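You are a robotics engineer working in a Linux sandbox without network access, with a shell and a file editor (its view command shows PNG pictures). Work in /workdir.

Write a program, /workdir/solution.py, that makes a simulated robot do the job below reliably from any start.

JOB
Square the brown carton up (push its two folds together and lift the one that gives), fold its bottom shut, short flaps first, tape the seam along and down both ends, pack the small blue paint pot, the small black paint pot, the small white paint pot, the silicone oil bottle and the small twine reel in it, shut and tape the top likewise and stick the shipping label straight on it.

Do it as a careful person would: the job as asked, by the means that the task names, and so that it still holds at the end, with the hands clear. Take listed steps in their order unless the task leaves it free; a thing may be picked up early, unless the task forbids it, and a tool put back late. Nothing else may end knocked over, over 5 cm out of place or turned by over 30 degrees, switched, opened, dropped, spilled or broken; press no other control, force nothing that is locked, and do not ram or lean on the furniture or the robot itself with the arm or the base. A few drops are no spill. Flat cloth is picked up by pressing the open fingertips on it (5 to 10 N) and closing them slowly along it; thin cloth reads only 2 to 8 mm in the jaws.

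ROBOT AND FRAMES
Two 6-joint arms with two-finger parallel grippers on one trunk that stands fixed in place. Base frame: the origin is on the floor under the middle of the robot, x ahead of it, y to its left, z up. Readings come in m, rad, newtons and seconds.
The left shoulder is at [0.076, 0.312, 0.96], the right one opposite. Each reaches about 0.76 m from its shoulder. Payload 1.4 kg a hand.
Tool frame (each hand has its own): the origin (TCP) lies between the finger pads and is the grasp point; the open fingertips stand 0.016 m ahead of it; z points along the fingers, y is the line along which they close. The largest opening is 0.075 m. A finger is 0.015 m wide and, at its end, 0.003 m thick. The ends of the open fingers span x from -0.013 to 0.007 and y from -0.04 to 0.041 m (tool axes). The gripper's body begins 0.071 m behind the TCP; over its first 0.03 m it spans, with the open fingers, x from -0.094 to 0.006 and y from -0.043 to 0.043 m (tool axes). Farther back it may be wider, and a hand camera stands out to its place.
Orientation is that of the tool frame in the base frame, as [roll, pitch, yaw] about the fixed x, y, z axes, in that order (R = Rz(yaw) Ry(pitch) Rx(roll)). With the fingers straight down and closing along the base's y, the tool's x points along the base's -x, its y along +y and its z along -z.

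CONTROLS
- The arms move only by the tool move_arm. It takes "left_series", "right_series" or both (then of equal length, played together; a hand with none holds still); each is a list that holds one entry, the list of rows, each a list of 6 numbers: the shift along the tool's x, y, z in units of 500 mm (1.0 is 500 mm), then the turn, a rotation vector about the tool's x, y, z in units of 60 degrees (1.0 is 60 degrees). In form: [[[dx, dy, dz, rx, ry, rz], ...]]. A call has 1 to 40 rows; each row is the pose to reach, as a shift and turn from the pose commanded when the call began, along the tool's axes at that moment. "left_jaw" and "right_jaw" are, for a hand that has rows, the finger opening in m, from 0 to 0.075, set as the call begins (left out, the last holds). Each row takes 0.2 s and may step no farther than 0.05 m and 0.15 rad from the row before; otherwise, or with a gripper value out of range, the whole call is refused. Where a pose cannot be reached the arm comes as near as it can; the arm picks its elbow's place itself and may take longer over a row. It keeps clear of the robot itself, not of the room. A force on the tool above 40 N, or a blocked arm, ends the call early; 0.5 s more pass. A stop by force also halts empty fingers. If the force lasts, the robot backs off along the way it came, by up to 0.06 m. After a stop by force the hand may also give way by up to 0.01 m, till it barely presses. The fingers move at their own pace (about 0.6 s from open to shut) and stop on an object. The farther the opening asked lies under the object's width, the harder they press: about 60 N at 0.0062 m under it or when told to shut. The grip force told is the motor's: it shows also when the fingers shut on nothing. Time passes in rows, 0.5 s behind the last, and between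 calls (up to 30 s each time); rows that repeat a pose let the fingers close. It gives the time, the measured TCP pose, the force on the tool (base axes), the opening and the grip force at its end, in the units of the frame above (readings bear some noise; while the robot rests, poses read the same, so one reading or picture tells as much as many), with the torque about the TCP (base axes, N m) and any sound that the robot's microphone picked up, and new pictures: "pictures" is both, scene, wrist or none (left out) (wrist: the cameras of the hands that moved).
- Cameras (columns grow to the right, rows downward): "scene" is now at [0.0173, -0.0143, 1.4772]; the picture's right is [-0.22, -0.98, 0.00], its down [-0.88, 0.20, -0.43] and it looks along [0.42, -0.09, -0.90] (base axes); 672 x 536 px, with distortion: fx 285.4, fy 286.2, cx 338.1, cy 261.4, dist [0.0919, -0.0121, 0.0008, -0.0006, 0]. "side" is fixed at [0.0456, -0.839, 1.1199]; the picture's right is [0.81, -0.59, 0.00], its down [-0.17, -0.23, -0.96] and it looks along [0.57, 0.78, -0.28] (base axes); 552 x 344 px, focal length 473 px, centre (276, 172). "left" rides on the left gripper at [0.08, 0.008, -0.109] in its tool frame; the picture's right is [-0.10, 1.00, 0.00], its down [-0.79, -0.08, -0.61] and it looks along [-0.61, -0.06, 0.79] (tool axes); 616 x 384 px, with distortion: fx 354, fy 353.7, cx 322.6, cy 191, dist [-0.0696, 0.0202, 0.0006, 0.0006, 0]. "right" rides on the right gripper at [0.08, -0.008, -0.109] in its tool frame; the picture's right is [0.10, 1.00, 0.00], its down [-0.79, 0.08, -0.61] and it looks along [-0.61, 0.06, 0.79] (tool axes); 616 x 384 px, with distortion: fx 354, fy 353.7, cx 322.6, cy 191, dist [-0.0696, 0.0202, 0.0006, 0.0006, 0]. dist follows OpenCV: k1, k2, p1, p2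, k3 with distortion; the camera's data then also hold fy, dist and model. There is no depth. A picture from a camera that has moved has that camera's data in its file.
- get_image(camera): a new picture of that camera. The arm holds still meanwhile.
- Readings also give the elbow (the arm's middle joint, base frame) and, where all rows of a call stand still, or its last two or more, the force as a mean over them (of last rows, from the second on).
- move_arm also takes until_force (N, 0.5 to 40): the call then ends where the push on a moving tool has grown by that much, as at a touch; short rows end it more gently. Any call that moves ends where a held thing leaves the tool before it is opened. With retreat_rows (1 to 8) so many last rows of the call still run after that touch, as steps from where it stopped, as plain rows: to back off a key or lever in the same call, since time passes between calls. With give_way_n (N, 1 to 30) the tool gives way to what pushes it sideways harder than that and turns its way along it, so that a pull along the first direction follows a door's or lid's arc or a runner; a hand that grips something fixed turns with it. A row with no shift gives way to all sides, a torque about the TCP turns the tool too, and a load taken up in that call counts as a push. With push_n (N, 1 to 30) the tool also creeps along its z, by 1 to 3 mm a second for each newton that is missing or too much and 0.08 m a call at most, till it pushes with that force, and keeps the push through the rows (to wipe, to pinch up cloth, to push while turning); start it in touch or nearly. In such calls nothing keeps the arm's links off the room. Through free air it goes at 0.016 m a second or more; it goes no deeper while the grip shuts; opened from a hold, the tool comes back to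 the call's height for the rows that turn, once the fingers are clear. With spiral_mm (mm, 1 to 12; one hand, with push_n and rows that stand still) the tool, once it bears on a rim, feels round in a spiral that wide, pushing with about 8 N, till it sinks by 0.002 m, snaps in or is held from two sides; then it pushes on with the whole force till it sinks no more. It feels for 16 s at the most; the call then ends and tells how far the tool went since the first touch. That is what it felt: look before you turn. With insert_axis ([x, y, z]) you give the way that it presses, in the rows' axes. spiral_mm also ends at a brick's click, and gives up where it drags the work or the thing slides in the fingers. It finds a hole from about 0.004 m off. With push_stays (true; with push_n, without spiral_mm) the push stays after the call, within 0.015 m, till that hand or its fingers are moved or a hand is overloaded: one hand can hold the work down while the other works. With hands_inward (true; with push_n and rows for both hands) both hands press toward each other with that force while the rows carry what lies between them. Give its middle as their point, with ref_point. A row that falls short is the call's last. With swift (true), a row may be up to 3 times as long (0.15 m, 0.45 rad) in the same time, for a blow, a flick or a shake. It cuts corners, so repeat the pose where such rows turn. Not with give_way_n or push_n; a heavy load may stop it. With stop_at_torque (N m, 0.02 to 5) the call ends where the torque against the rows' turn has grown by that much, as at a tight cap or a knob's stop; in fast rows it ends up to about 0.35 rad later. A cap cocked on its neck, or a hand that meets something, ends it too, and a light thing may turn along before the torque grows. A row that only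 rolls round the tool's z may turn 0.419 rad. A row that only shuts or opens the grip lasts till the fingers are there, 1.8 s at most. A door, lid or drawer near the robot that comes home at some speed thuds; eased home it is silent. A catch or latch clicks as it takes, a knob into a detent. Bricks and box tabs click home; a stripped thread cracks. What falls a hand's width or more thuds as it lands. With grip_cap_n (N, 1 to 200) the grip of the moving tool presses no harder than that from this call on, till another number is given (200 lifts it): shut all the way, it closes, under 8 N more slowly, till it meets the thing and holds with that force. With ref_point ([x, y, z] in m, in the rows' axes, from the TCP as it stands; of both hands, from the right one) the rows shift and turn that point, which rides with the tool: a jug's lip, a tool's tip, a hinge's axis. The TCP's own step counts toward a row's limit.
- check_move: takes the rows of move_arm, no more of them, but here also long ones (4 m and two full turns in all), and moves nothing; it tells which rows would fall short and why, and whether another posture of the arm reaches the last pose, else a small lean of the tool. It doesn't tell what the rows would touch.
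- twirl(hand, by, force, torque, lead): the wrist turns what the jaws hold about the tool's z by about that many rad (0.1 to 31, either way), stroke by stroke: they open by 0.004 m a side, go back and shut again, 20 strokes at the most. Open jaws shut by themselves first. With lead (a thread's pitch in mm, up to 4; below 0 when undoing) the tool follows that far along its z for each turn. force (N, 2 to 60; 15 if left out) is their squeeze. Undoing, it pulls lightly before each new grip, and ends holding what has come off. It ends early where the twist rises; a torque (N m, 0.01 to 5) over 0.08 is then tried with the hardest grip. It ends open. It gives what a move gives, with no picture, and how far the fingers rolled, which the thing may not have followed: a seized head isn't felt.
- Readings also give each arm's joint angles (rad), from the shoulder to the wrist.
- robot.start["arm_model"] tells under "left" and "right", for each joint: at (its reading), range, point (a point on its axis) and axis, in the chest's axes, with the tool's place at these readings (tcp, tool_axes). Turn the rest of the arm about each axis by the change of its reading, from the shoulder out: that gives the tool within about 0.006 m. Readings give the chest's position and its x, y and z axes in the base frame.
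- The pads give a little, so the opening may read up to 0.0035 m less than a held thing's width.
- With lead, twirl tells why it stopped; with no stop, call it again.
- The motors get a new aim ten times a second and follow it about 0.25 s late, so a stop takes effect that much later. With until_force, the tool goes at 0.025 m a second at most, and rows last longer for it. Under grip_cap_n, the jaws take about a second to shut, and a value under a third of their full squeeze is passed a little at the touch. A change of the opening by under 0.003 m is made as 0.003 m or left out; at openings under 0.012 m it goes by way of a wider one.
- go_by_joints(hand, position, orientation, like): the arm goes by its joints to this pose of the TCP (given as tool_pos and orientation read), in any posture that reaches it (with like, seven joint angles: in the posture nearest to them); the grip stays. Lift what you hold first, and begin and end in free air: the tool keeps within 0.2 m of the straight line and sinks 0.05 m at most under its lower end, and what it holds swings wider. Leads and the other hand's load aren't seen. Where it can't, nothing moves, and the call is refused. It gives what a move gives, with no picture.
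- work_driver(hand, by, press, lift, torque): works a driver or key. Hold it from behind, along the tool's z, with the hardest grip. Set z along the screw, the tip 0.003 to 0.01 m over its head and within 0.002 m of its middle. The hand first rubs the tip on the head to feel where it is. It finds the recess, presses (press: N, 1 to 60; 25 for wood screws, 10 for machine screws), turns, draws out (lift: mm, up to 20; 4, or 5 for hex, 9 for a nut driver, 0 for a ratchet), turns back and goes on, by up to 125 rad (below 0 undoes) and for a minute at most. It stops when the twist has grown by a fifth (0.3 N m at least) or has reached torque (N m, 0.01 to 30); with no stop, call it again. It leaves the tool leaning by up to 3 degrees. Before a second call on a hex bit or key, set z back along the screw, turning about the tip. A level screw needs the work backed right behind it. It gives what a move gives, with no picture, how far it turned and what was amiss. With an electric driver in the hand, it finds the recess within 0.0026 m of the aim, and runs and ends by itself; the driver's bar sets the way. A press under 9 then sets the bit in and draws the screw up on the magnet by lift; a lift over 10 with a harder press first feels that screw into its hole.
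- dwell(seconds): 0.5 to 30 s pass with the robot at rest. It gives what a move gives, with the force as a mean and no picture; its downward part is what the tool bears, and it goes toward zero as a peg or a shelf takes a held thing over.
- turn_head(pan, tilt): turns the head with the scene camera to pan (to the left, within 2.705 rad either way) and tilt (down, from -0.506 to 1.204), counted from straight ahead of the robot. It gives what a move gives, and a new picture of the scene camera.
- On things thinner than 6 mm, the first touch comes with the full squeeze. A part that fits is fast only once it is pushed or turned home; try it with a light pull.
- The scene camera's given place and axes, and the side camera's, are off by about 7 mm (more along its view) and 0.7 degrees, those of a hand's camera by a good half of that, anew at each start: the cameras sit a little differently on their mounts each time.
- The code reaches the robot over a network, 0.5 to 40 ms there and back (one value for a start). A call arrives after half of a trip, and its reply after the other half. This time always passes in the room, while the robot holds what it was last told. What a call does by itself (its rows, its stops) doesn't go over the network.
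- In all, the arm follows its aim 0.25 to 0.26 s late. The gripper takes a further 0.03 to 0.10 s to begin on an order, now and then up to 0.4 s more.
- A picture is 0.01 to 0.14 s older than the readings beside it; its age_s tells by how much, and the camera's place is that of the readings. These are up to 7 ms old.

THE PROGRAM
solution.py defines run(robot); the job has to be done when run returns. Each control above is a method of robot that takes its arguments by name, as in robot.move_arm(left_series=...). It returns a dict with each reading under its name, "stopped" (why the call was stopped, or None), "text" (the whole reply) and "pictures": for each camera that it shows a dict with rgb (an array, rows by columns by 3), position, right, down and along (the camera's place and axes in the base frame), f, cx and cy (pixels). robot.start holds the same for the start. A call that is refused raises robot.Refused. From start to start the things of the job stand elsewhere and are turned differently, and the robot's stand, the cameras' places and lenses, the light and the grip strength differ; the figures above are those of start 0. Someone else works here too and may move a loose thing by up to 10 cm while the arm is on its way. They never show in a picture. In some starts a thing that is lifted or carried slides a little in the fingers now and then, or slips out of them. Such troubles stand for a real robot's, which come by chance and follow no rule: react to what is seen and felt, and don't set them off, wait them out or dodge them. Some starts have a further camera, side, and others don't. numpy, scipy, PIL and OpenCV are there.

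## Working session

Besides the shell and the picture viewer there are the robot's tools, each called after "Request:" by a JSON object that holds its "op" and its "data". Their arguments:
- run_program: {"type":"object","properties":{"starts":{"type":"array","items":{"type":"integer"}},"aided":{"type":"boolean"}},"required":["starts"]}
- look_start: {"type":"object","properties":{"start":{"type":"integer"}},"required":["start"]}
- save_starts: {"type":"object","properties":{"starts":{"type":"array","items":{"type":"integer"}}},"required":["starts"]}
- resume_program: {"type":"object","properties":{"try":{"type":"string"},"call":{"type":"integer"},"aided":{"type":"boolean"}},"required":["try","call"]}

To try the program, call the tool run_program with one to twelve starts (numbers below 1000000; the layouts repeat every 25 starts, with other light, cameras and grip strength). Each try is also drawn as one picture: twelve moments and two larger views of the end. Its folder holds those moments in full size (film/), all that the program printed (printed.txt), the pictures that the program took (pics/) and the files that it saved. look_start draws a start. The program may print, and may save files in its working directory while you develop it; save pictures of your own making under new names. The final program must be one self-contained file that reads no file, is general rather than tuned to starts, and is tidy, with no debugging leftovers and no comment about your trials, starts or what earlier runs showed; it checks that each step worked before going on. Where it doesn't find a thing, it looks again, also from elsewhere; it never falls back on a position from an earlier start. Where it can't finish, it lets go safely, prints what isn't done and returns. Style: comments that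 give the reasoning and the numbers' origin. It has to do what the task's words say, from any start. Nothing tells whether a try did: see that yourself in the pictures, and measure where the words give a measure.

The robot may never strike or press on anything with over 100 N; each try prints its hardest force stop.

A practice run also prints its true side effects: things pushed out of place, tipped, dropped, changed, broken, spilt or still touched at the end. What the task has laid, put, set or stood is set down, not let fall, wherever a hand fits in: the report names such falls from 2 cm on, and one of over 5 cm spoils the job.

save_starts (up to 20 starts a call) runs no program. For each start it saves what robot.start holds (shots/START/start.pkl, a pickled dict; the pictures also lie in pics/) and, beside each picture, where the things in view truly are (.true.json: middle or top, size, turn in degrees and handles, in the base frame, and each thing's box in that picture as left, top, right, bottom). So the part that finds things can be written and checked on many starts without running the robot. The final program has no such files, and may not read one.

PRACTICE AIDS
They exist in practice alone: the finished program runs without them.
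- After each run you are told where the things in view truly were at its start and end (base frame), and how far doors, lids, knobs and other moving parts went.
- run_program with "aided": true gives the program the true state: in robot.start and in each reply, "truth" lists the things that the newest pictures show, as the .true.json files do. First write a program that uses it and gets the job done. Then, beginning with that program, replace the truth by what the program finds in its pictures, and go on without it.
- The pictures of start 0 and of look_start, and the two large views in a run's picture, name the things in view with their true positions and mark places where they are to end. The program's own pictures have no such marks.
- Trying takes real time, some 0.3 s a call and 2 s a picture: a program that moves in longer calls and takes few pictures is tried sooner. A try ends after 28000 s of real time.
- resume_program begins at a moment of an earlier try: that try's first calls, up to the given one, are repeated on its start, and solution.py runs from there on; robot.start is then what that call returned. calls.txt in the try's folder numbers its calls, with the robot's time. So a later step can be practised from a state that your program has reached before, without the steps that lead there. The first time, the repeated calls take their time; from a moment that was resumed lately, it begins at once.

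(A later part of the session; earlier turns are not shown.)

```bash
cd /workdir; cat src/p3_things.py; cat src/dev.py
```

```text
from p2_picture import *  #dev

# ---------------------------------------------------------------------------------------------
# The things of the job, by their measured sizes
# ---------------------------------------------------------------------------------------------

RING = np.c_[np.cos(np.arange(16) * np.pi / 8), np.sin(np.arange(16) * np.pi / 8), np.zeros(16)]


def drum(radius, low, high, middle=ZERO):
    return np.r_[RING * radius + UP * low, RING * radius + UP * high] + middle


def cuboid(xs, ys, zs):
    return np.array(list(itertools.product(xs, ys, zs)))


def rigid(parts):
    """The model of a rigid thing: its parts at a given pose."""
    return lambda M: [(app(M, points), colour) for points, colour in parts]


# The carton, between the mid-planes of its walls. Its frame has y along the seam and z toward the
# end that is up; its sides are named as the robot sees them while it stands.
HALF_WIDTH, HALF_LENGTH, WALL, FLAP, CARD = 0.0775, 0.105, 0.101, 0.078, 0.0035
NEAR, LEFT, FAR, RIGHT = range(4)
OPEN, SHUT = np.zeros(4), np.full(4, 90.0)


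def carton_wall(side, square):
    """A frame in the middle of a wall, x outward; square is the angle between the walls."""
    across = Rz(square - 90) @ [HALF_WIDTH, 0, 0]
    middle = (-across, [0, HALF_LENGTH, 0], across, [0, -HALF_LENGTH, 0])[side]
    return frame(middle, Rz(180 - 90 * side + side % 2 * (square - 90)))


def carton_plates(middle, square, upper=OPEN, lower=OPEN):
    """For each side its wall, its upper flap and its lower flap."""
    plates = []
    for side in range(4):
        wall, width = middle @ carton_wall(side, square), 2 * (HALF_LENGTH, HALF_WIDTH)[side % 2]
        plates.append(Box(wall, [CARD, width, WALL]))
        for end, angle in ((1, upper[side]), (-1, lower[side])):
            # The short flaps are hinged one card's thickness deeper, so that they lie underneath.
            crease = frame(UP * end * (WALL / 2 - CARD * (side % 2)), Ry(-end * angle))
            plates.append(Box(wall @ crease @ frame(UP * end * FLAP / 2), [CARD, width - 0.005, FLAP]))
    return plates


def lying_plates(M, square, far_flaps=OPEN):
    """The carton on its long wall, whose middle is at M; y points along that wall to the left fold."""
    across = Rz(square - 90) @ [HALF_WIDTH, 0, 0]
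    return carton_plates(M @ frame(UP * CARD / 2, Ry(-90)) @ frame(across), square, OPEN, far_flaps)


def card(plates):
    return [(plate.corners(), 'card') for plate in plates]


def flat_carton(M):
    return card(lying_plates(M, 2))


# The tape gun lies on its side. Its frame is in the middle of the handle, x toward the head.
GUN_HEIGHT, GUN_WEIGHT, GUN_MIDDLE = 0.029, 3.7, np.array([0.115, 0.012, 0])
ROLL, ROLLER, ROLLER_RADIUS = np.array([0.13, 0.027, 0]), np.array([0.234, -0.032, 0]), 0.012
GUN_BALLS = np.array([(-0.04, 0, 0, 0.025), (0, 0, 0, 0.025), (0.04, 0, 0, 0.025), (*ROLL, 0.058),
                      (0.17, 0, 0, 0.035), (0.225, -0.025, 0, 0.032)])
gun = rigid([(cuboid((-0.06, 0.07), (-0.011, 0.011), (-0.0135, 0.0135)), 'red'),
             (np.r_[drum(0.012, -0.026, 0.026, ROLLER), drum(0.012, -0.026, 0.026, [0.18, 0, 0])], None),
             (drum(0.053, -0.0245, 0.0245, ROLL), 'tape'), (drum(0.0355, 0.023, 0.024, ROLL), 'red')])

# The label lies on its feeder. Their frame is in the label's middle, x away from its free end.
LABEL_HEIGHT, LABEL = 0.075, cuboid((-0.057, 0.057), (-0.038, 0.038), (0, 0.0001))
FEEDER = cuboid((-0.028, 0.084), (-0.06, 0.06), (-LABEL_HEIGHT, -0.001))
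label = rigid([(LABEL, 'white')])
feeder = rigid([(FEEDER, 'black'), (LABEL, 'white')])


class Item:
    """A thing to be packed, with its frame under its foot.

    It is taken by its top, with the TCP at the height grip; held is its width there.
    """

    def __init__(self, name, height, width, grip, held, parts):
        self.name, self.height, self.width, self.model = name, height, width, rigid(parts)
        self.grip, self.held = grip, held


def paint_pot(colour):
    # The paper label on the lower half may face any way.
    return Item(f'{colour} paint pot', 0.06, 0.044, 0.06, 0.037, [
        (drum(0.022, 0, 0.032), None), (drum(0.0215, 0.032, 0.038), colour), (drum(0.0187, 0.047, 0.0595), colour)])


MAT = 0.006
ITEMS = [paint_pot('blue'), paint_pot('black'), paint_pot('white'),
         Item('oil bottle', 0.074, 0.032, 0.054, 0.031,
              [(drum(0.016, 0, 0.04), None), (np.r_[drum(0.0155, 0.04, 0.05), drum(0.008, 0.05, 0.06)], 'yellow'),
               (drum(0.0092, 0.062, 0.074), 'white')]),
         Item('twine reel', 0.052, 0.044, 0.048, 0.043,
              [(drum(0.0195, 0.003, 0.05), 'red'), (drum(0.022, 0.05, 0.052), 'buff')])]


# ---------------------------------------------------------------------------------------------
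# Looking
# ---------------------------------------------------------------------------------------------

class Sighting:
    """Where a thing was seen, its further measures, and how far to trust that."""

    def __init__(self, pictures, pose, shape, doubt, share, score):
        self.pictures, self.pose, self.shape = pictures, pose, shape
        self.doubt, self.share, self.score, self.merit = doubt, share, score, score + 0.5 * share

    @property
    def sure(self):
        """Most of the outline is there, the colours fill it, and its place is known to 4 mm."""
        return bool(self.share > 0.55 and self.score > 0.35 and self.doubt[:2].max() < 0.004)

    @property
    def clear(self):
        """No second look is needed. A model with free measures can be bent to fit a wrong place."""
        return self.sure and (self.share > 0.75 or not len(self.shape))


def measure(pictures, model, guess, shape=(), slack=()):
    """Fits model(pose, *shape) near a guess: the pose shifts and turns on the bench."""
    def placed(x):
        return frame(guess[:3, 3] + [x[0], x[1], 0], Rz(x[2]) @ guess[:3, :3])

    def parts(x):
        return model(placed(x), *(shape + x[3:]))

    x, doubt, share = fit(pictures, parts, [0.01, 0.01, 8, *slack], (0.016, 0.01, 0.006, 0.004))
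    score = max(picture.best_shift(parts(x), ZERO[None])[1] for picture in pictures)
    return Sighting(pictures, placed(x), shape + x[3:], doubt, share, score)


def search(picture, model, middle, reach, turns=(0,), shape=(), slack=()):
    """The best sighting within reach (along x, y) of a pose, at about one of these turns from it."""
    # A thing looks much the same within 8 cm, so one drawing serves a tile of twice that.
    tiles = [np.linspace(-r, r, 2 * int(np.ceil(r / 0.08)) + 1) for r in reach]
    shifts = np.array(list(itertools.product(*[np.arange(0, 2 * (t[1] - t[0]), 0.003) - (t[1] - t[0])
                                               for t in tiles], [0])))
    found = []
    for x, y, by in itertools.product(tiles[0][1::2], tiles[1][1::2], turns):
        seed = frame(middle[:3, 3] + [x, y, 0], Rz(by) @ middle[:3, :3])
        shift, score = picture.best_shift(model(seed, *shape), shifts)
        found.append((score, moved(seed, shift)))
    found.sort(key=lambda pair: -pair[0])
    return max((measure([picture], model, pose, shape, slack) for _, pose in found[:3]), key=lambda seen: seen.merit)


def bench_edge(picture):
    """The x at which the bench begins; its edge runs along y."""
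    xs, ys = np.arange(0.14, 0.5, 0.003), np.arange(-0.72, 0.3, 0.01)
    pixels = picture.project(cuboid(xs, ys, [TABLE]))
    seen = (picture.at(picture.hidden, pixels) == 0).reshape(len(xs), -1)
    wood = picture.at(picture.layer('bench'), pixels).reshape(len(xs), -1)
    rise = (wood[4:] - wood[:-4]) * seen[4:] * seen[:-4]
    return xs[2 + np.convolve(rise.sum(1), np.ones(3), 'same').argmax()]


def ground(picture, x, y):
    """A level frame on the mat or the bench at x, y, and the share of a disc there that shows it."""
    pixels = picture.project(np.r_[RING[::2] * 0.015, RING * 0.03] + [x, y, TABLE + MAT / 2])
    seen = picture.at(picture.hidden, pixels) == 0
    mat, bench = ((picture.at(picture.layer(colour), pixels) * seen).mean() for colour in ('mat', 'bench'))
    return frame([x, y, TABLE + MAT * (mat > bench)]), max(mat, bench)


# Pan and tilt from which the head sees the whole bench, and two others to look again from.
HEAD, OTHER_HEADS = (-0.35, 1.0), ((0.15, 0.95), (-0.8, 1.0))
BALL = np.r_[RING, RING[:, [2, 0, 1]], RING[:, [1, 2, 0]]]


class Eye:
    """The cameras. Its pictures come with corrected poses and with the arms marked as hidden."""

    def __init__(self, rig):
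        self.rig, self.head, self.bench = rig, None, {}
        self.errors = {name: np.zeros(6) for name in ('scene', 'left', 'right')}
        self.mounts = {arm.name: inv(arm.reading) @ Picture(rig.robot.start['pictures'][arm.name]).told
                       for arm in rig.arms}

    def hand_cameras(self, arm, angles):
        return arm.posture(angles).tools @ self.mounts[arm.name] @ twist(self.errors[arm.name])

    def take(self, camera):
        picture = Picture(self.rig.call('get_image', camera=camera)['pictures'][camera])
        picture.pose = picture.told @ twist(self.errors[camera])
        for arm in self.rig.arms:
            if arm.name == camera:
                picture.pose = self.hand_cameras(arm, arm.angles)[0]
                # The hand is dark, so the dark pixels near its drawing are taken for it too.
                hand = [finger_points(arm.opening, 1), finger_points(arm.opening, -1),
                        HAND_BODY[HAND_BODY[:, 2] > -0.09]]
                drawn = picture.draw([app(arm.pose, part) for part in hand])
                dark = (cv2.dilate(drawn, np.ones((31, 31))) > 0) & (picture.tones[..., 2] < 4.45)
                picture.hidden |= cv2.dilate(drawn | dark, np.ones((7, 7))) > 0
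        for arm in self.rig.arms:
            if arm.name != camera:
                balls = arm.balls(loaded=False)
                balls = balls[app(inv(picture.pose), balls[:, :3])[:, 2] > balls[:, 3] + 0.02]
                picture.hide([ball[:3] + (ball[3] + 0.005) * BALL for ball in balls])
        picture.bench = self.bench[camera] if camera in self.bench else bench_tones([picture])
        return picture

    def scene(self, head=HEAD):
        if head != self.head:
            self.rig.call('turn_head', pan=head[0], tilt=head[1])
            self.head = head
        return self.take('scene')

    def viewpoints(self, arm, points, boxes, count=7):
        """Postures, as unlike as can be, from which the hand's camera sees most of the points."""
        # The ranges keep the hand over the bench and the joints off their stops.
        Q = np.random.default_rng(0).uniform([-1.3, -0.4, 0.6, -1.4, 0.3, -1.9],
                                             [1.5, 1.2, 2.6, 1.4, 2.8, 1.9], (200000, 6))
        cameras = self.hand_cameras(arm, Q)
        seen = (points - cameras[:, None, :3, 3]) @ cameras[:, :3, :3]
        u, v = np.moveaxis(seen[..., :2] / seen[..., 2:].clip(0.01), 2, 0)
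        # The shut fingers fill a wedge at the bottom of the picture.
        share = ((abs(u) < 0.8) & (v > -0.48) & (v < np.minimum(0.35, abs(u) - 0.1))).mean(1)
        # From 33 degrees up, the camera looks over the things that stand beside the points.
        away = np.linalg.norm(seen.mean(1), axis=1)
        good = (share > 0.8) & (away < 0.58) & (cameras[:, 2, 3] - TABLE > 0.55 * away)
        Q = Q[good][arm.room(Q[good], boxes) > 0.04]
        self.candidates = len(Q)  #dev
        if len(Q) < count:
            raise Trouble(f'the {arm.name} camera cannot be brought over the carton')
        chosen = [Q[np.linalg.norm(Q - Q.mean(0), axis=1).argmax()]]
        while len(chosen) < count:
            chosen.append(Q[cdist(Q, chosen).min(1).argmax()])
        return sorted(chosen, key=lambda q: q[0])

    def calibrate(self, flat, scenes, views):
        """Finds the joints' and cameras' errors from pictures of the flat carton, whose size is known.

        views holds (arm, angles, picture). Returns where the carton lies.
        """
        names = list(self.errors)
        for name in names:
            own = scenes if name == 'scene' else [picture for arm, _, picture in views if arm.name == name]
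            self.bench[name] = bench_tones(own, app(flat, np.r_[RING * 0.03, RING * 0.06] + [0, -HALF_WIDTH, 0]))
            for picture in own:
                picture.bench, picture.layers = self.bench[name], {}

        def cameras(x):
            self.errors = dict(zip(names, x[3:21].reshape(3, 6)))
            self.rig.left.zero, self.rig.right.zero = x[21:].reshape(2, 6)
            return ([picture.told @ twist(self.errors['scene']) for picture in scenes]
                    + [self.hand_cameras(arm, angles)[0] for arm, angles, _ in views])

        def placed(x):
            return flat @ frame([x[0], x[1], 0], Rz(x[2]))

        # The cameras' errors are as the robot's description gives them; its 2 to 6 degrees at the
        # hand are shared among the joints, most at the wrist.
        spread = np.r_[0.02, 0.02, 2, 0.007, 0.007, 0.012, [0.012] * 3, 2 * ([0.003] * 3 + [0.006] * 3),
                       2 * [0.02, 0.02, 0.02, 0.035, 0.045, 0.05]]
        x, _, share = fit(scenes + [picture for _, _, picture in views], lambda x: flat_carton(placed(x)),
                          spread, (0.06, 0.04, 0.025, 0.015, 0.008, 0.004), cameras)
        print('  calibration', round(share, 2), (x[3:6] * 1000).round(), np.degrees(x[21:]).round(1))  #dev
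        if share < 0.6:
            self.bench = {}
            cameras(0 * x)
            raise Trouble('the pictures of the flat carton do not agree')
        return placed(x)
import sys,os,glob,pickle,traceback,time as _time
np.set_printoptions(precision=3,suppress=True,linewidth=220)
class D: n=0; truth={}; new={}; job=None; t=0; k=0; reply={}; pic=0
_call=Rig.call
def call(self,control,**a):
    D.n+=1; r=_call(self,control,**a); D.t=r.get('time',D.t); D.reply=r
    if control in('get_image','turn_head'): D.new={t['name']:t for t in r.get('truth') or []}; D.truth.update(D.new)
    for k in r:
        if k.startswith(('left hand','right hand')): print('    SHORT',D.n,k,str(r[k])[:200])
    if r.get('heard') and not set(str(r['heard']).replace(',',' ').split())<= {'rip'} and VERBOSE: print('    heard',D.n,r['heard'])
    return r
Rig.call=call
def overlay(p,parts,out=200,zoom=1.5):
    uv=p.project(np.concatenate([a for a,_ in parts])).clip(-200,900); u,v=(uv.min(0)+uv.max(0))/2; k=out/max(np.ptp(uv,axis=0).max()*zoom,50)
    A=np.array([[k,0,out/2-k*u],[0,k,out/2-k*v]]); rgb=p.rgb[:,:,::-1].copy(); rgb[p.hidden]=rgb[p.hidden]//2+np.uint8([60,0,0]); im=cv2.warpAffine(rgb,A,(out,out),flags=cv2.INTER_CUBIC)
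    for P,c in parts: cv2.polylines(im,[cv2.convexHull(((p.project(P)*k+A[:,2]).clip(-4000,4000)*16).astype(np.int32))],1,(0,255,0) if c else (255,0,255),1,16,4)
    return im
def keep(p,parts,tag):
    D.k+=1; im=overlay(p,parts,260); cv2.putText(im,f'{D.n} {tag}',(2,12),0,0.4,(0,255,255)); cv2.imwrite(f'o{D.n:04d}_{D.k:03d}.jpg',im)
def flaps():
    return ' '.join(f"{n.split()[2][0]}{n.split()[3][0]}={v['now']:.0f}" for n,v in sorted(D.new.items(),key=lambda x:x[0].split()[::-1]) if 'now' in v and abs(v['now'])>1 and n.split()[2:]not in(['back','wall'],['right','wall']))
def check(what,seen,p,model):
    M=seen.pose; e=''; t=D.new
    try:
        if 'carton' in what:
            c=D.job.carton
            if c is None: v=t['brown carton']; e=((M[:2,3]-v['centre'][:2])*1000).round(),round(wrapped(yaw_of(M)-v['yaw']-90,180))
            else:
                P={n.split()[2]:np.array(v['pivot']) for n,v in t.items() if n.endswith('flap')}; a,b=('left','right') if 'left' in P and 'right' in P else ('front','back'); e=((M[:3,3]-(P[a]+P[b])/2)[:2]*1000).round()
        elif 'gun' in what: v=t['red tape gun']; e=((M[:3,3]-v['handles'][0])*1000).round(),round(wrapped(yaw_of(M)-v['yaw'],180))
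        elif 'label' in what: v=t['shipping label']; e=((M[:3,3]-v['centre'])*1000).round(),round(wrapped(yaw_of(M)-v['yaw']-90,180))
        else: v=[x for n,x in t.items() if what in n][0]; e=((M[:2,3]-v['centre'][:2])*1000).round(),v['tilt']
    except (KeyError,IndexError): pass
    print(f'   {D.n} {"see" if seen.clear else "SURE" if seen.sure else "UNSURE"} {what}',M[:2,3],round(yaw_of(M)),*([seen.shape.round()] if len(seen.shape) else []),f'{seen.share:.2f} {seen.score:.2f} {seen.doubt[:2].max()*1000:.1f}','e',*(e if isinstance(e,tuple) else [e]),flaps() if 'carton' in what else '')
    keep(p,model(M,*seen.shape),what)
    if not seen.clear or KEEP: p.layers={}; pickle.dump((p.__dict__,what,M,seen.shape,t),open(f'see{D.n:04d}_{D.k:03d}.pkl','wb'))
def check_held(x,share,pics,G,G0):
    v=D.truth.get('red tape gun'); print(f'   {D.n} held',(x[:3]*1000).round(),np.degrees(x[3:]).round(1),round(share,2),'roller moved',((app(G,ROLLER)-app(G0,ROLLER))*1000).round(),v and ('e',((G[:3,3]-v['handles'][0])*1000).round(),((app(G,[0.093,0.019,0])-v['centre'])*1000).round()))
    for p in pics: keep(p,gun(G),'held')
def trace(tag,C,look=True):
    if not VERBOSE: return
    j=D.job; s=''
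    for a in j.rig.arms:
        if apart(a.pose,PARKED[a.name])>0.1: s+=f' {a.name[0]} {(app(inv(C)@a.pose,TIP)*1000).round()} o{a.opening*1000:.0f} F{np.round(D.reply.get(a.name+"_ft_force",ZERO))}'
    if look and VERBOSE>1:
        try: j.rig.call('get_image',camera='side')
        except Trouble: j.rig.call('get_image',camera='scene')
        s+=' '+flaps(); v=D.new.get('brown carton')
        if v and not('pack' in D.name or 'label' in D.name): s+=f" c{np.round(v['centre'],3)} t{v.get('tilt')}" 
    for n,v in D.new.items():
        if VERBOSE>1 and look and ('label' in n and 'label' in D.name or D.name[9:] in n and 'pack' in D.name): s+=f" {n[-3:]} {(app(inv(C),v['centre'])*1000).round()} t{v.get('tilt')} y{round(wrapped(v.get('yaw',0)-yaw_of(C),180))}"
    print(f'    {D.n} {tag}{s}')
def pack_(o):
    if isinstance(o,Item): return ('Item',ITEMS.index(o))
    if isinstance(o,(Rig,Eye,Arm)): return ('skip',)
    if isinstance(o,dict): return ('dict',[(pack_(k),pack_(v)) for k,v in o.items()])
    if isinstance(o,list): return ('list',[pack_(v) for v in o])
    if type(o).__name__ in('Standing','Load'): return ('obj',type(o).__name__,pack_(o.__dict__))
    return ('v',o)
def unpack_(o):
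    if o[0]=='Item': return ITEMS[o[1]]
    if o[0]=='dict': return {unpack_(k):unpack_(v) for k,v in o[1] if v[0]!='skip'}
    if o[0]=='list': return [unpack_(v) for v in o[1]]
    if o[0]=='obj': x=object.__new__(globals()[o[1]]); x.__dict__.update(unpack_(o[2])); return x
    return o[1]
def parts_(j): return [j,j.left,j.right,j.eye]
def save_ck(j):
    pickle.dump(dict(t=D.t,n=D.n,i=D.i,name=D.name,tool=list(j.right.reading[:3,3])+list(j.left.reading[:3,3]),state=[pack_(o.__dict__) for o in parts_(j)]),open(f'ck{D.n:04d}.pkl','wb'))
_place=Job.place_carton
def place_carton(self,*a):
    if getattr(D,'name',0): save_ck(self); print('   ck',D.n)
    return _place(self,*a)
Job.place_carton=place_carton
def run(robot):
    sys.stdout=open('out.txt','w',buffering=1); t=robot.start['time']; first=0; t0=_time.time()
    if t>0:
        for f in sorted(glob.glob('/workdir/runs/*/ck*.pkl'))[::-1]:
            c=pickle.load(open(f,'rb'))
            if abs(c['t']-t)<0.3 and np.allclose(c['tool'],robot.start['right_tool_pos']+robot.start['left_tool_pos'],atol=0.0005): break
        else: print('NO CHECKPOINT'); return
        robot.start=dict(robot.start,pictures=pickle.load(open('/workdir/shots/0/start.pkl','rb'))['pictures'])
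    j=D.job=Job(robot)
    if t>0:
        for o,s in zip(parts_(j),c['state']): o.__dict__.update(unpack_(s))
        names=[n for n,_ in j.steps()]; first=names.index(c['name']) if c['name'] in names else c['i']; D.n=c['n']; D.t=t; print('resumed',f)
    for i,(name,step) in enumerate(j.steps()):
        if i<first: continue
        print(f'== {D.n} t{D.t:.0f} ({_time.time()-t0:.0f}s) {name}')
        D.i,D.name=i,name
        if i: save_ck(j)
        if STOP and name in STOP: break
        try:
            if not j.attempt(name,step): print('GAVE UP'); break
        except Exception: print(traceback.format_exc()); break
    else: print(f'== {D.n} t{D.t:.0f} ({_time.time()-t0:.0f}s) DONE')
_send=Rig.send
def send(self,rows,jaw,options):
    r=_send(self,rows,jaw,options)
    for a,Q in rows.items():
        T=Posture(a.side,Q[-1]).tools[0]; d=apart(T,a.reading); e=Q[-1]-angles_for(a.side,a.reading)[0]
        if d>0.1 or r and 'blocked' in r: print(f'    DEV {D.n} {a.name} {d*1000:.0f}mm {np.degrees(np.linalg.norm(turn_between(T,a.reading))):.0f}deg',e.round(2),len(Q),'STOP' if r else '')
    return r
Rig.send=send
def trace_gun(tag):
    if VERBOSE<2: return
    j=D.job; j.rig.call('get_image',camera='scene'); v=D.new.get('red tape gun')
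    if not v: j.rig.call('get_image',camera='right'); v=D.new.get('red tape gun')
    if v:
        G=inv(j.right.pose@inv(j.grip)); a,b=app(G,v['handles'][0]),app(G,v['centre']); print('   gun',D.n,tag,(a*1000).round(),(b*1000).round(),'droop',round(np.degrees(np.arctan2(a[2]-b[2],0.093)),1),'o',round(j.right.opening*1000,1),'N',j.right.squeeze,'t',round(D.t))
def true_cant(tag):
    if not CANTS: return
    j=D.job; j.rig.call('get_image',camera='scene'); v=D.new.get('red tape gun')
    if not v: j.rig.call('get_image',camera='right'); v=D.new.get('red tape gun')
    if v:
        d=j.carton.pose[:3,:3].T@(np.array(v['centre'])-v['handles'][0]); print('   cant',D.n,tag,round(np.degrees(np.arctan2(-d[0],-d[2])),1),(d*1000).round(),'read',round(np.degrees(np.arcsin(-(j.carton.pose[:3,:3].T@(j.right.pose@inv(j.grip))[:3,0])[0])),1),np.round(j.right.angles,2))
```

```bash
cd /workdir; cat src/p1_arm.py | sed -n 1,300p
```

```text
"""Square up a flat carton, shut and tape its bottom, pack it, shut and tape its top and label it.

The file has four parts: geometry, the arms, the cameras, and the job.
Lengths are in m and forces in N; joint angles are in rad, all other angles in degrees.
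"""
import itertools
import re

import cv2
import numpy as np
from scipy.ndimage import map_coordinates
from scipy.optimize import least_squares
from scipy.sparse.csgraph import dijkstra
from scipy.spatial.distance import cdist
from scipy.spatial.transform import Rotation


class Trouble(Exception):
    """A step did not come off."""


# ---------------------------------------------------------------------------------------------
# Geometry
# ---------------------------------------------------------------------------------------------

ZERO = np.zeros(3)
UP = np.array([0.0, 0.0, 1.0])
CORNERS = np.array(list(itertools.product((-1.0, 1.0), repeat=3)))
TABLE = 0.74  # height of the bench


def unit(v):
    return np.asarray(v, float) / np.linalg.norm(v)


def turn(axis, degrees):
    c, s = np.cos(np.radians(degrees)), np.sin(np.radians(degrees))
    i, j = (axis + 1) % 3, (axis + 2) % 3
    R = np.eye(3)
    R[i, i], R[i, j], R[j, i], R[j, j] = c, -s, s, c
    return R


def Rx(degrees):
    return turn(0, degrees)


def Ry(degrees):
    return turn(1, degrees)


def Rz(degrees):
    return turn(2, degrees)


def axes(z, x):
    """The rotation with this z axis whose x axis comes nearest to x."""
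    z = unit(z)
    y = unit(np.cross(z, x))
    return np.c_[np.cross(y, z), y, z]


def frame(origin=ZERO, R=None):
    M = np.eye(4)
    M[:3, 3] = origin
    if R is not None:
        M[:3, :3] = R
    return M


def on_table(x, y, yaw=0.0):
    return frame([x, y, TABLE], Rz(yaw))


def inv(M):
    return frame(-M[:3, :3].T @ M[:3, 3], M[:3, :3].T)


def app(M, points):
    """Points given in the frame M, in the frame that M is given in."""
    return np.asarray(points, float) @ M[:3, :3].T + M[:3, 3]


def moved(M, shift):
    return frame(M[:3, 3] + shift, M[:3, :3])


def twist(x):
    """The frame of a shift and a rotation vector."""
    return frame(x[:3], Rotation.from_rotvec(x[3:]).as_matrix())


def turn_between(A, B):
    return Rotation.from_matrix(A[:3, :3].T @ B[:3, :3]).as_rotvec()


def apart(A, B):
    return np.linalg.norm(A[:3, 3] - B[:3, 3])


def blend(A, B, u):
    R = A[:3, :3] @ Rotation.from_rotvec(turn_between(A, B) * u).as_matrix()
    return frame(A[:3, 3] * (1 - u) + B[:3, 3] * u, R)


def yaw_of(M):
    return np.degrees(np.arctan2(M[1, 0], M[0, 0]))


def wrapped(degrees, period=360):
    return (degrees + period / 2) % period - period / 2


class Box:
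    """A cuboid round the origin of a frame."""

    def __init__(self, M, size):
        self.frame, self.half = M, np.asarray(size, float) / 2

    def corners(self):
        return app(self.frame, CORNERS * self.half)

    def distance(self, points):
        beyond = np.abs(app(inv(self.frame), points)) - self.half
        return np.linalg.norm(beyond.clip(0), axis=-1) + beyond.max(-1).clip(None, 0)


def block(foot, x, y, height):
    """A box that stands on the origin of a frame."""
    return Box(foot @ frame(UP * height / 2), [x, y, height])


def distance(points, boxes):
    return np.min([np.ones(points.shape[:-1])] + [box.distance(points) for box in boxes], axis=0)


# ---------------------------------------------------------------------------------------------
# The arms
# ---------------------------------------------------------------------------------------------

# Links and ranges as robot.start["arm_model"] gives them, without the joint that stays locked.
SHOULDER = np.array([0.06, 0.3, 0.96])
SHOULDER_OUT, UPPER_ARM, FOREARM, FOREARM_BEND, WRIST = 0.02, 0.264, 0.25224, 0.2402, 0.074
TOOL = np.array([0.044, 0.0, 0.166])
# The elbow's range begins 0.2 rad past the stretched arm, where the arm would lose its reach.
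LOW = np.array([-2.583, -1.536, FOREARM_BEND + 0.2, -1.536, 0.035, -2.059])
HIGH = np.array([3.019, 2.059, 3.054, 1.536, 3.107, 2.059])

# Each joint is a servo spring (N m/rad) with dry friction (N m). Its gear bends too (rad/N m),
# which the motor's reading does not show.
SERVO = np.array([80.0, 80.0, 80.0, 10.0, 10.0, 10.0])
FRICTION = np.array([0.27, 0.9, 0.65, 0.07, 0.055, 0.065])
GEAR = np.array([0.001, 0.001, 0.001, 0.015, 0.015, 0.015])
GIVE = 1 / SERVO + GEAR
HAND_WEIGHT, HAND_MIDDLE = 10.0, np.array([-0.038, 0.0, -0.115])

# Places on the hand, in tool axes: the middle of the fingertips, and their camera-side corner.
TIP = np.array([-0.003, 0.0, 0.016])
HEEL = np.array([0.006, 0.0, 0.016])
# A finger is a wedge: z along it, how far its back reaches along -x, and its thickness.
FINGER = np.array([(0.016, -0.012, 0.003), (0.008, -0.017, 0.005), (0.0, -0.022, 0.007),
                   (-0.01, -0.03, 0.01), (-0.02, -0.038, 0.012), (-0.03, -0.048, 0.015),
                   (-0.04, -0.058, 0.018), (-0.05, -0.075, 0.023), (-0.058, -0.097, 0.028),
                   (-0.071, -0.097, 0.028)])
HAND_BODY = np.array(
    [(x, y, z) for x in (-0.088, -0.057, -0.025, 0.006) for y in (-0.043, 0, 0.043)
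     for z in (-0.073, -0.087)]
    + [(-0.044 + 0.03 * np.cos(a), 0.03 * np.sin(a), z) for a in np.arange(8) * np.pi / 4
       for z in (-0.105, -0.125, -0.145)]
    + [(-0.095, y, -0.108) for y in (-0.015, 0.015)])
HAND_CAMERA = np.array(
    [(x, 0, -0.112) for x in (0.01, 0.035, 0.06)]
    + [(0.086 + x, y, -0.117 + z) for x, z in ((0.017, 0), (-0.017, 0), (0, 0.017), (0, -0.017))
       for y in (-0.02, 0.02)])
# Balls (x, y, z, radius) that hold the hand, and the radii of those along the links.
HAND_BALLS = np.array([(-0.005, 0, -0.01, 0.03), (-0.04, 0, -0.07, 0.06), (-0.044, 0, -0.12, 0.045),
                       (0.03, 0, -0.112, 0.025), (0.086, 0, -0.117, 0.03)])
LINK_RADII = np.array([0.036, 0.036, 0.045, 0.035, 0.05, 0.05, 0.05, 0.05, 0.055, 0.055])
TRUNK = [Box(frame([0, 0, 0.5]), [0.316, 0.75, 0.73]), Box(frame([0, 0, 0.945]), [0.18, 0.82, 0.15]),
         Box(frame([0, 0, 1.25]), [0.14, 0.16, 0.6])]
BENCH = Box(frame([0.72, 0, TABLE - 0.1]), [1.0, 2.0, 0.2])
# About how far the hand moves for one rad of each joint.
LEVERS = np.array([0.45, 0.4, 0.35, 0.25, 0.2, 0.12])


def aim(heading, tilt, roll=0.0):
    """Fingers that lean by tilt from straight down toward a heading; roll 0: camera underneath."""
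    return Rz(heading) @ Ry(-tilt) @ np.diag([-1.0, 1.0, -1.0]) @ Rz(roll)


def touching(point, R, part=TIP):
    """The tool pose that puts this part of the hand on the point."""
    return frame(point - R @ part, R)


def finger_points(opening, side):
    return np.array([(x, side * (opening / 2 + y), z) for z, back, thick in FINGER
                     for x in np.linspace(back, HEEL[0], 2 + int(-back / 0.025))
                     for y in (0, thick)])


def hand_points(opening):
    return np.r_[finger_points(opening, 1), finger_points(opening, -1), HAND_BODY, HAND_CAMERA]


class Load:
    """What a hand carries: balls that hold it, its weight and its middle, in tool axes."""

    def __init__(self, balls=(), weight=0.0, middle=ZERO):
        self.balls, self.weight, self.middle = np.reshape(balls, (-1, 4)), weight, middle


class Posture:
    """An arm's links for rows of joint angles; side is 1 for the right arm and -1 for the left."""

    def __init__(self, side, angles):
        q = np.atleast_2d(angles)
        out = np.c_[np.cos(q[:, 0]), side * np.sin(q[:, 0]), np.zeros(len(q))]
        across = np.c_[-out[:, 1], out[:, 0], out[:, 2]]

        def link(drop):
            return np.sin(drop)[:, None] * out + np.cos(drop)[:, None] * UP

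        base = np.tile(SHOULDER * [1, -side, 1], (len(q), 1))
        shoulder = base + SHOULDER_OUT * out
        elbow = shoulder + UPPER_ARM * link(q[:, 1])
        wrist = elbow + FOREARM * link(q[:, 1] + q[:, 2] - FOREARM_BEND)
        drop = q[:, 1:4].sum(1)
        ahead, under = link(drop), link(drop + np.pi / 2)
        palm = wrist + WRIST * ahead
        hand = Rotation.from_euler('XZ', side * np.c_[q[:, 4] - np.pi / 2, q[:, 5]]).as_matrix()
        self.tools = np.tile(np.eye(4), (len(q), 1, 1))
        self.tools[:, :3, :3] = R = np.stack([under, across, ahead], 2) @ hand
        self.tools[:, :3, 3] = palm + R @ TOOL
        self.pivots = np.stack([base, shoulder, elbow, wrist, palm, palm], 1)
        self.axes = np.stack([side * UP + 0 * out, across, across, across, side * under,
                              side * R[:, :, 2]], 1)
        self.links = np.stack(
            [palm, palm - 0.05 * under, wrist, wrist - 0.04 * under + 0.03 * ahead]
            + [elbow + (wrist - elbow) * u for u in (0, 0.25, 0.5, 0.75)]
            + [shoulder + (elbow - shoulder) * u for u in (0.33, 0.66)], 1)

    def carry(self, points):
        """Points in tool axes, in the base frame."""
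        return np.atleast_2d(points) @ self.tools[:, :3, :3].transpose(0, 2, 1) + self.tools[:, None, :3, 3]

    def levers(self, part):
        """How that part of the hand moves with each joint; times a force: the joints' torques."""
        return np.cross(self.axes, self.carry(part) - self.pivots)

    def sag(self):
        return GEAR * -HAND_WEIGHT * self.levers(HAND_MIDDLE)[..., 2]


def angles_for(side, tools):
    """Joint angles for tool poses; the elbow comes out stretched where they lie too far."""
    tools = np.reshape(tools, (-1, 4, 4))
    R = tools[:, :3, :3]
    palm = tools[:, :3, 3] - R @ TOOL - SHOULDER * [1, -side, 1]
    swing = np.arctan2(palm[:, 1], palm[:, 0])
    out = np.c_[np.cos(swing), np.sin(swing), 0 * swing]
    across = np.cross(UP, out)
    drop = np.arctan2((R[:, :, 2] * out).sum(1), R[:, 2, 2]) % (2 * np.pi)
    ahead = np.sin(drop)[:, None] * out + np.cos(drop)[:, None] * UP
    wrist = palm - SHOULDER_OUT * out - WRIST * ahead
    bend = ((wrist ** 2).sum(1) - UPPER_ARM ** 2 - FOREARM ** 2) / (2 * UPPER_ARM * FOREARM)
    bend = np.arccos(bend.clip(-1, 1))
    upper = (np.arctan2((wrist * out).sum(1), wrist[:, 2])
             - np.arctan2(FOREARM * np.sin(bend), UPPER_ARM + FOREARM * np.cos(bend)))
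    hand = np.stack([np.cross(across, ahead), across, ahead], 1) @ R
    return np.c_[side * swing, upper, bend + FOREARM_BEND, drop - upper - bend - FOREARM_BEND,
                 np.pi / 2 + side * np.arctan2(-hand[:, 1, 2], hand[:, 2, 2]),
                 side * np.arctan2(-hand[:, 0, 1], hand[:, 0, 0])]


def spare(angles):
    """How far the joints stay from the ends of their ranges."""
    return np.minimum(angles - LOW, HIGH - angles).min(-1)


def find_route(start, goal, room, margin):
    """Way points in joint space along which room(angles) keeps the margin, or None.

    Near an end that has less room the margin is asked to grow only slowly. Detours come from a
    random roadmap whose edges are checked when a shortest path first uses them.
    """
    ends = np.array([start, goal])
    at_ends = np.minimum(room(ends), margin) - 0.002
    dice = np.random.default_rng(0)

    def free(Q):
        return room(Q) >= np.minimum(margin, (at_ends + 0.15 * cdist(Q * LEVERS, ends * LEVERS)).min(1))

    def open_between(a, b):
        return free(np.linspace(a, b, 2 + int(np.linalg.norm((a - b) * LEVERS) / 0.012))).all()

    if open_between(start, goal):
        return [goal]
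    for spread in (0.08, 0.14, 0.2):
        Q = start + dice.uniform(-0.2, 1.2, (300, 1)).clip(0, 1) * (goal - start)
```

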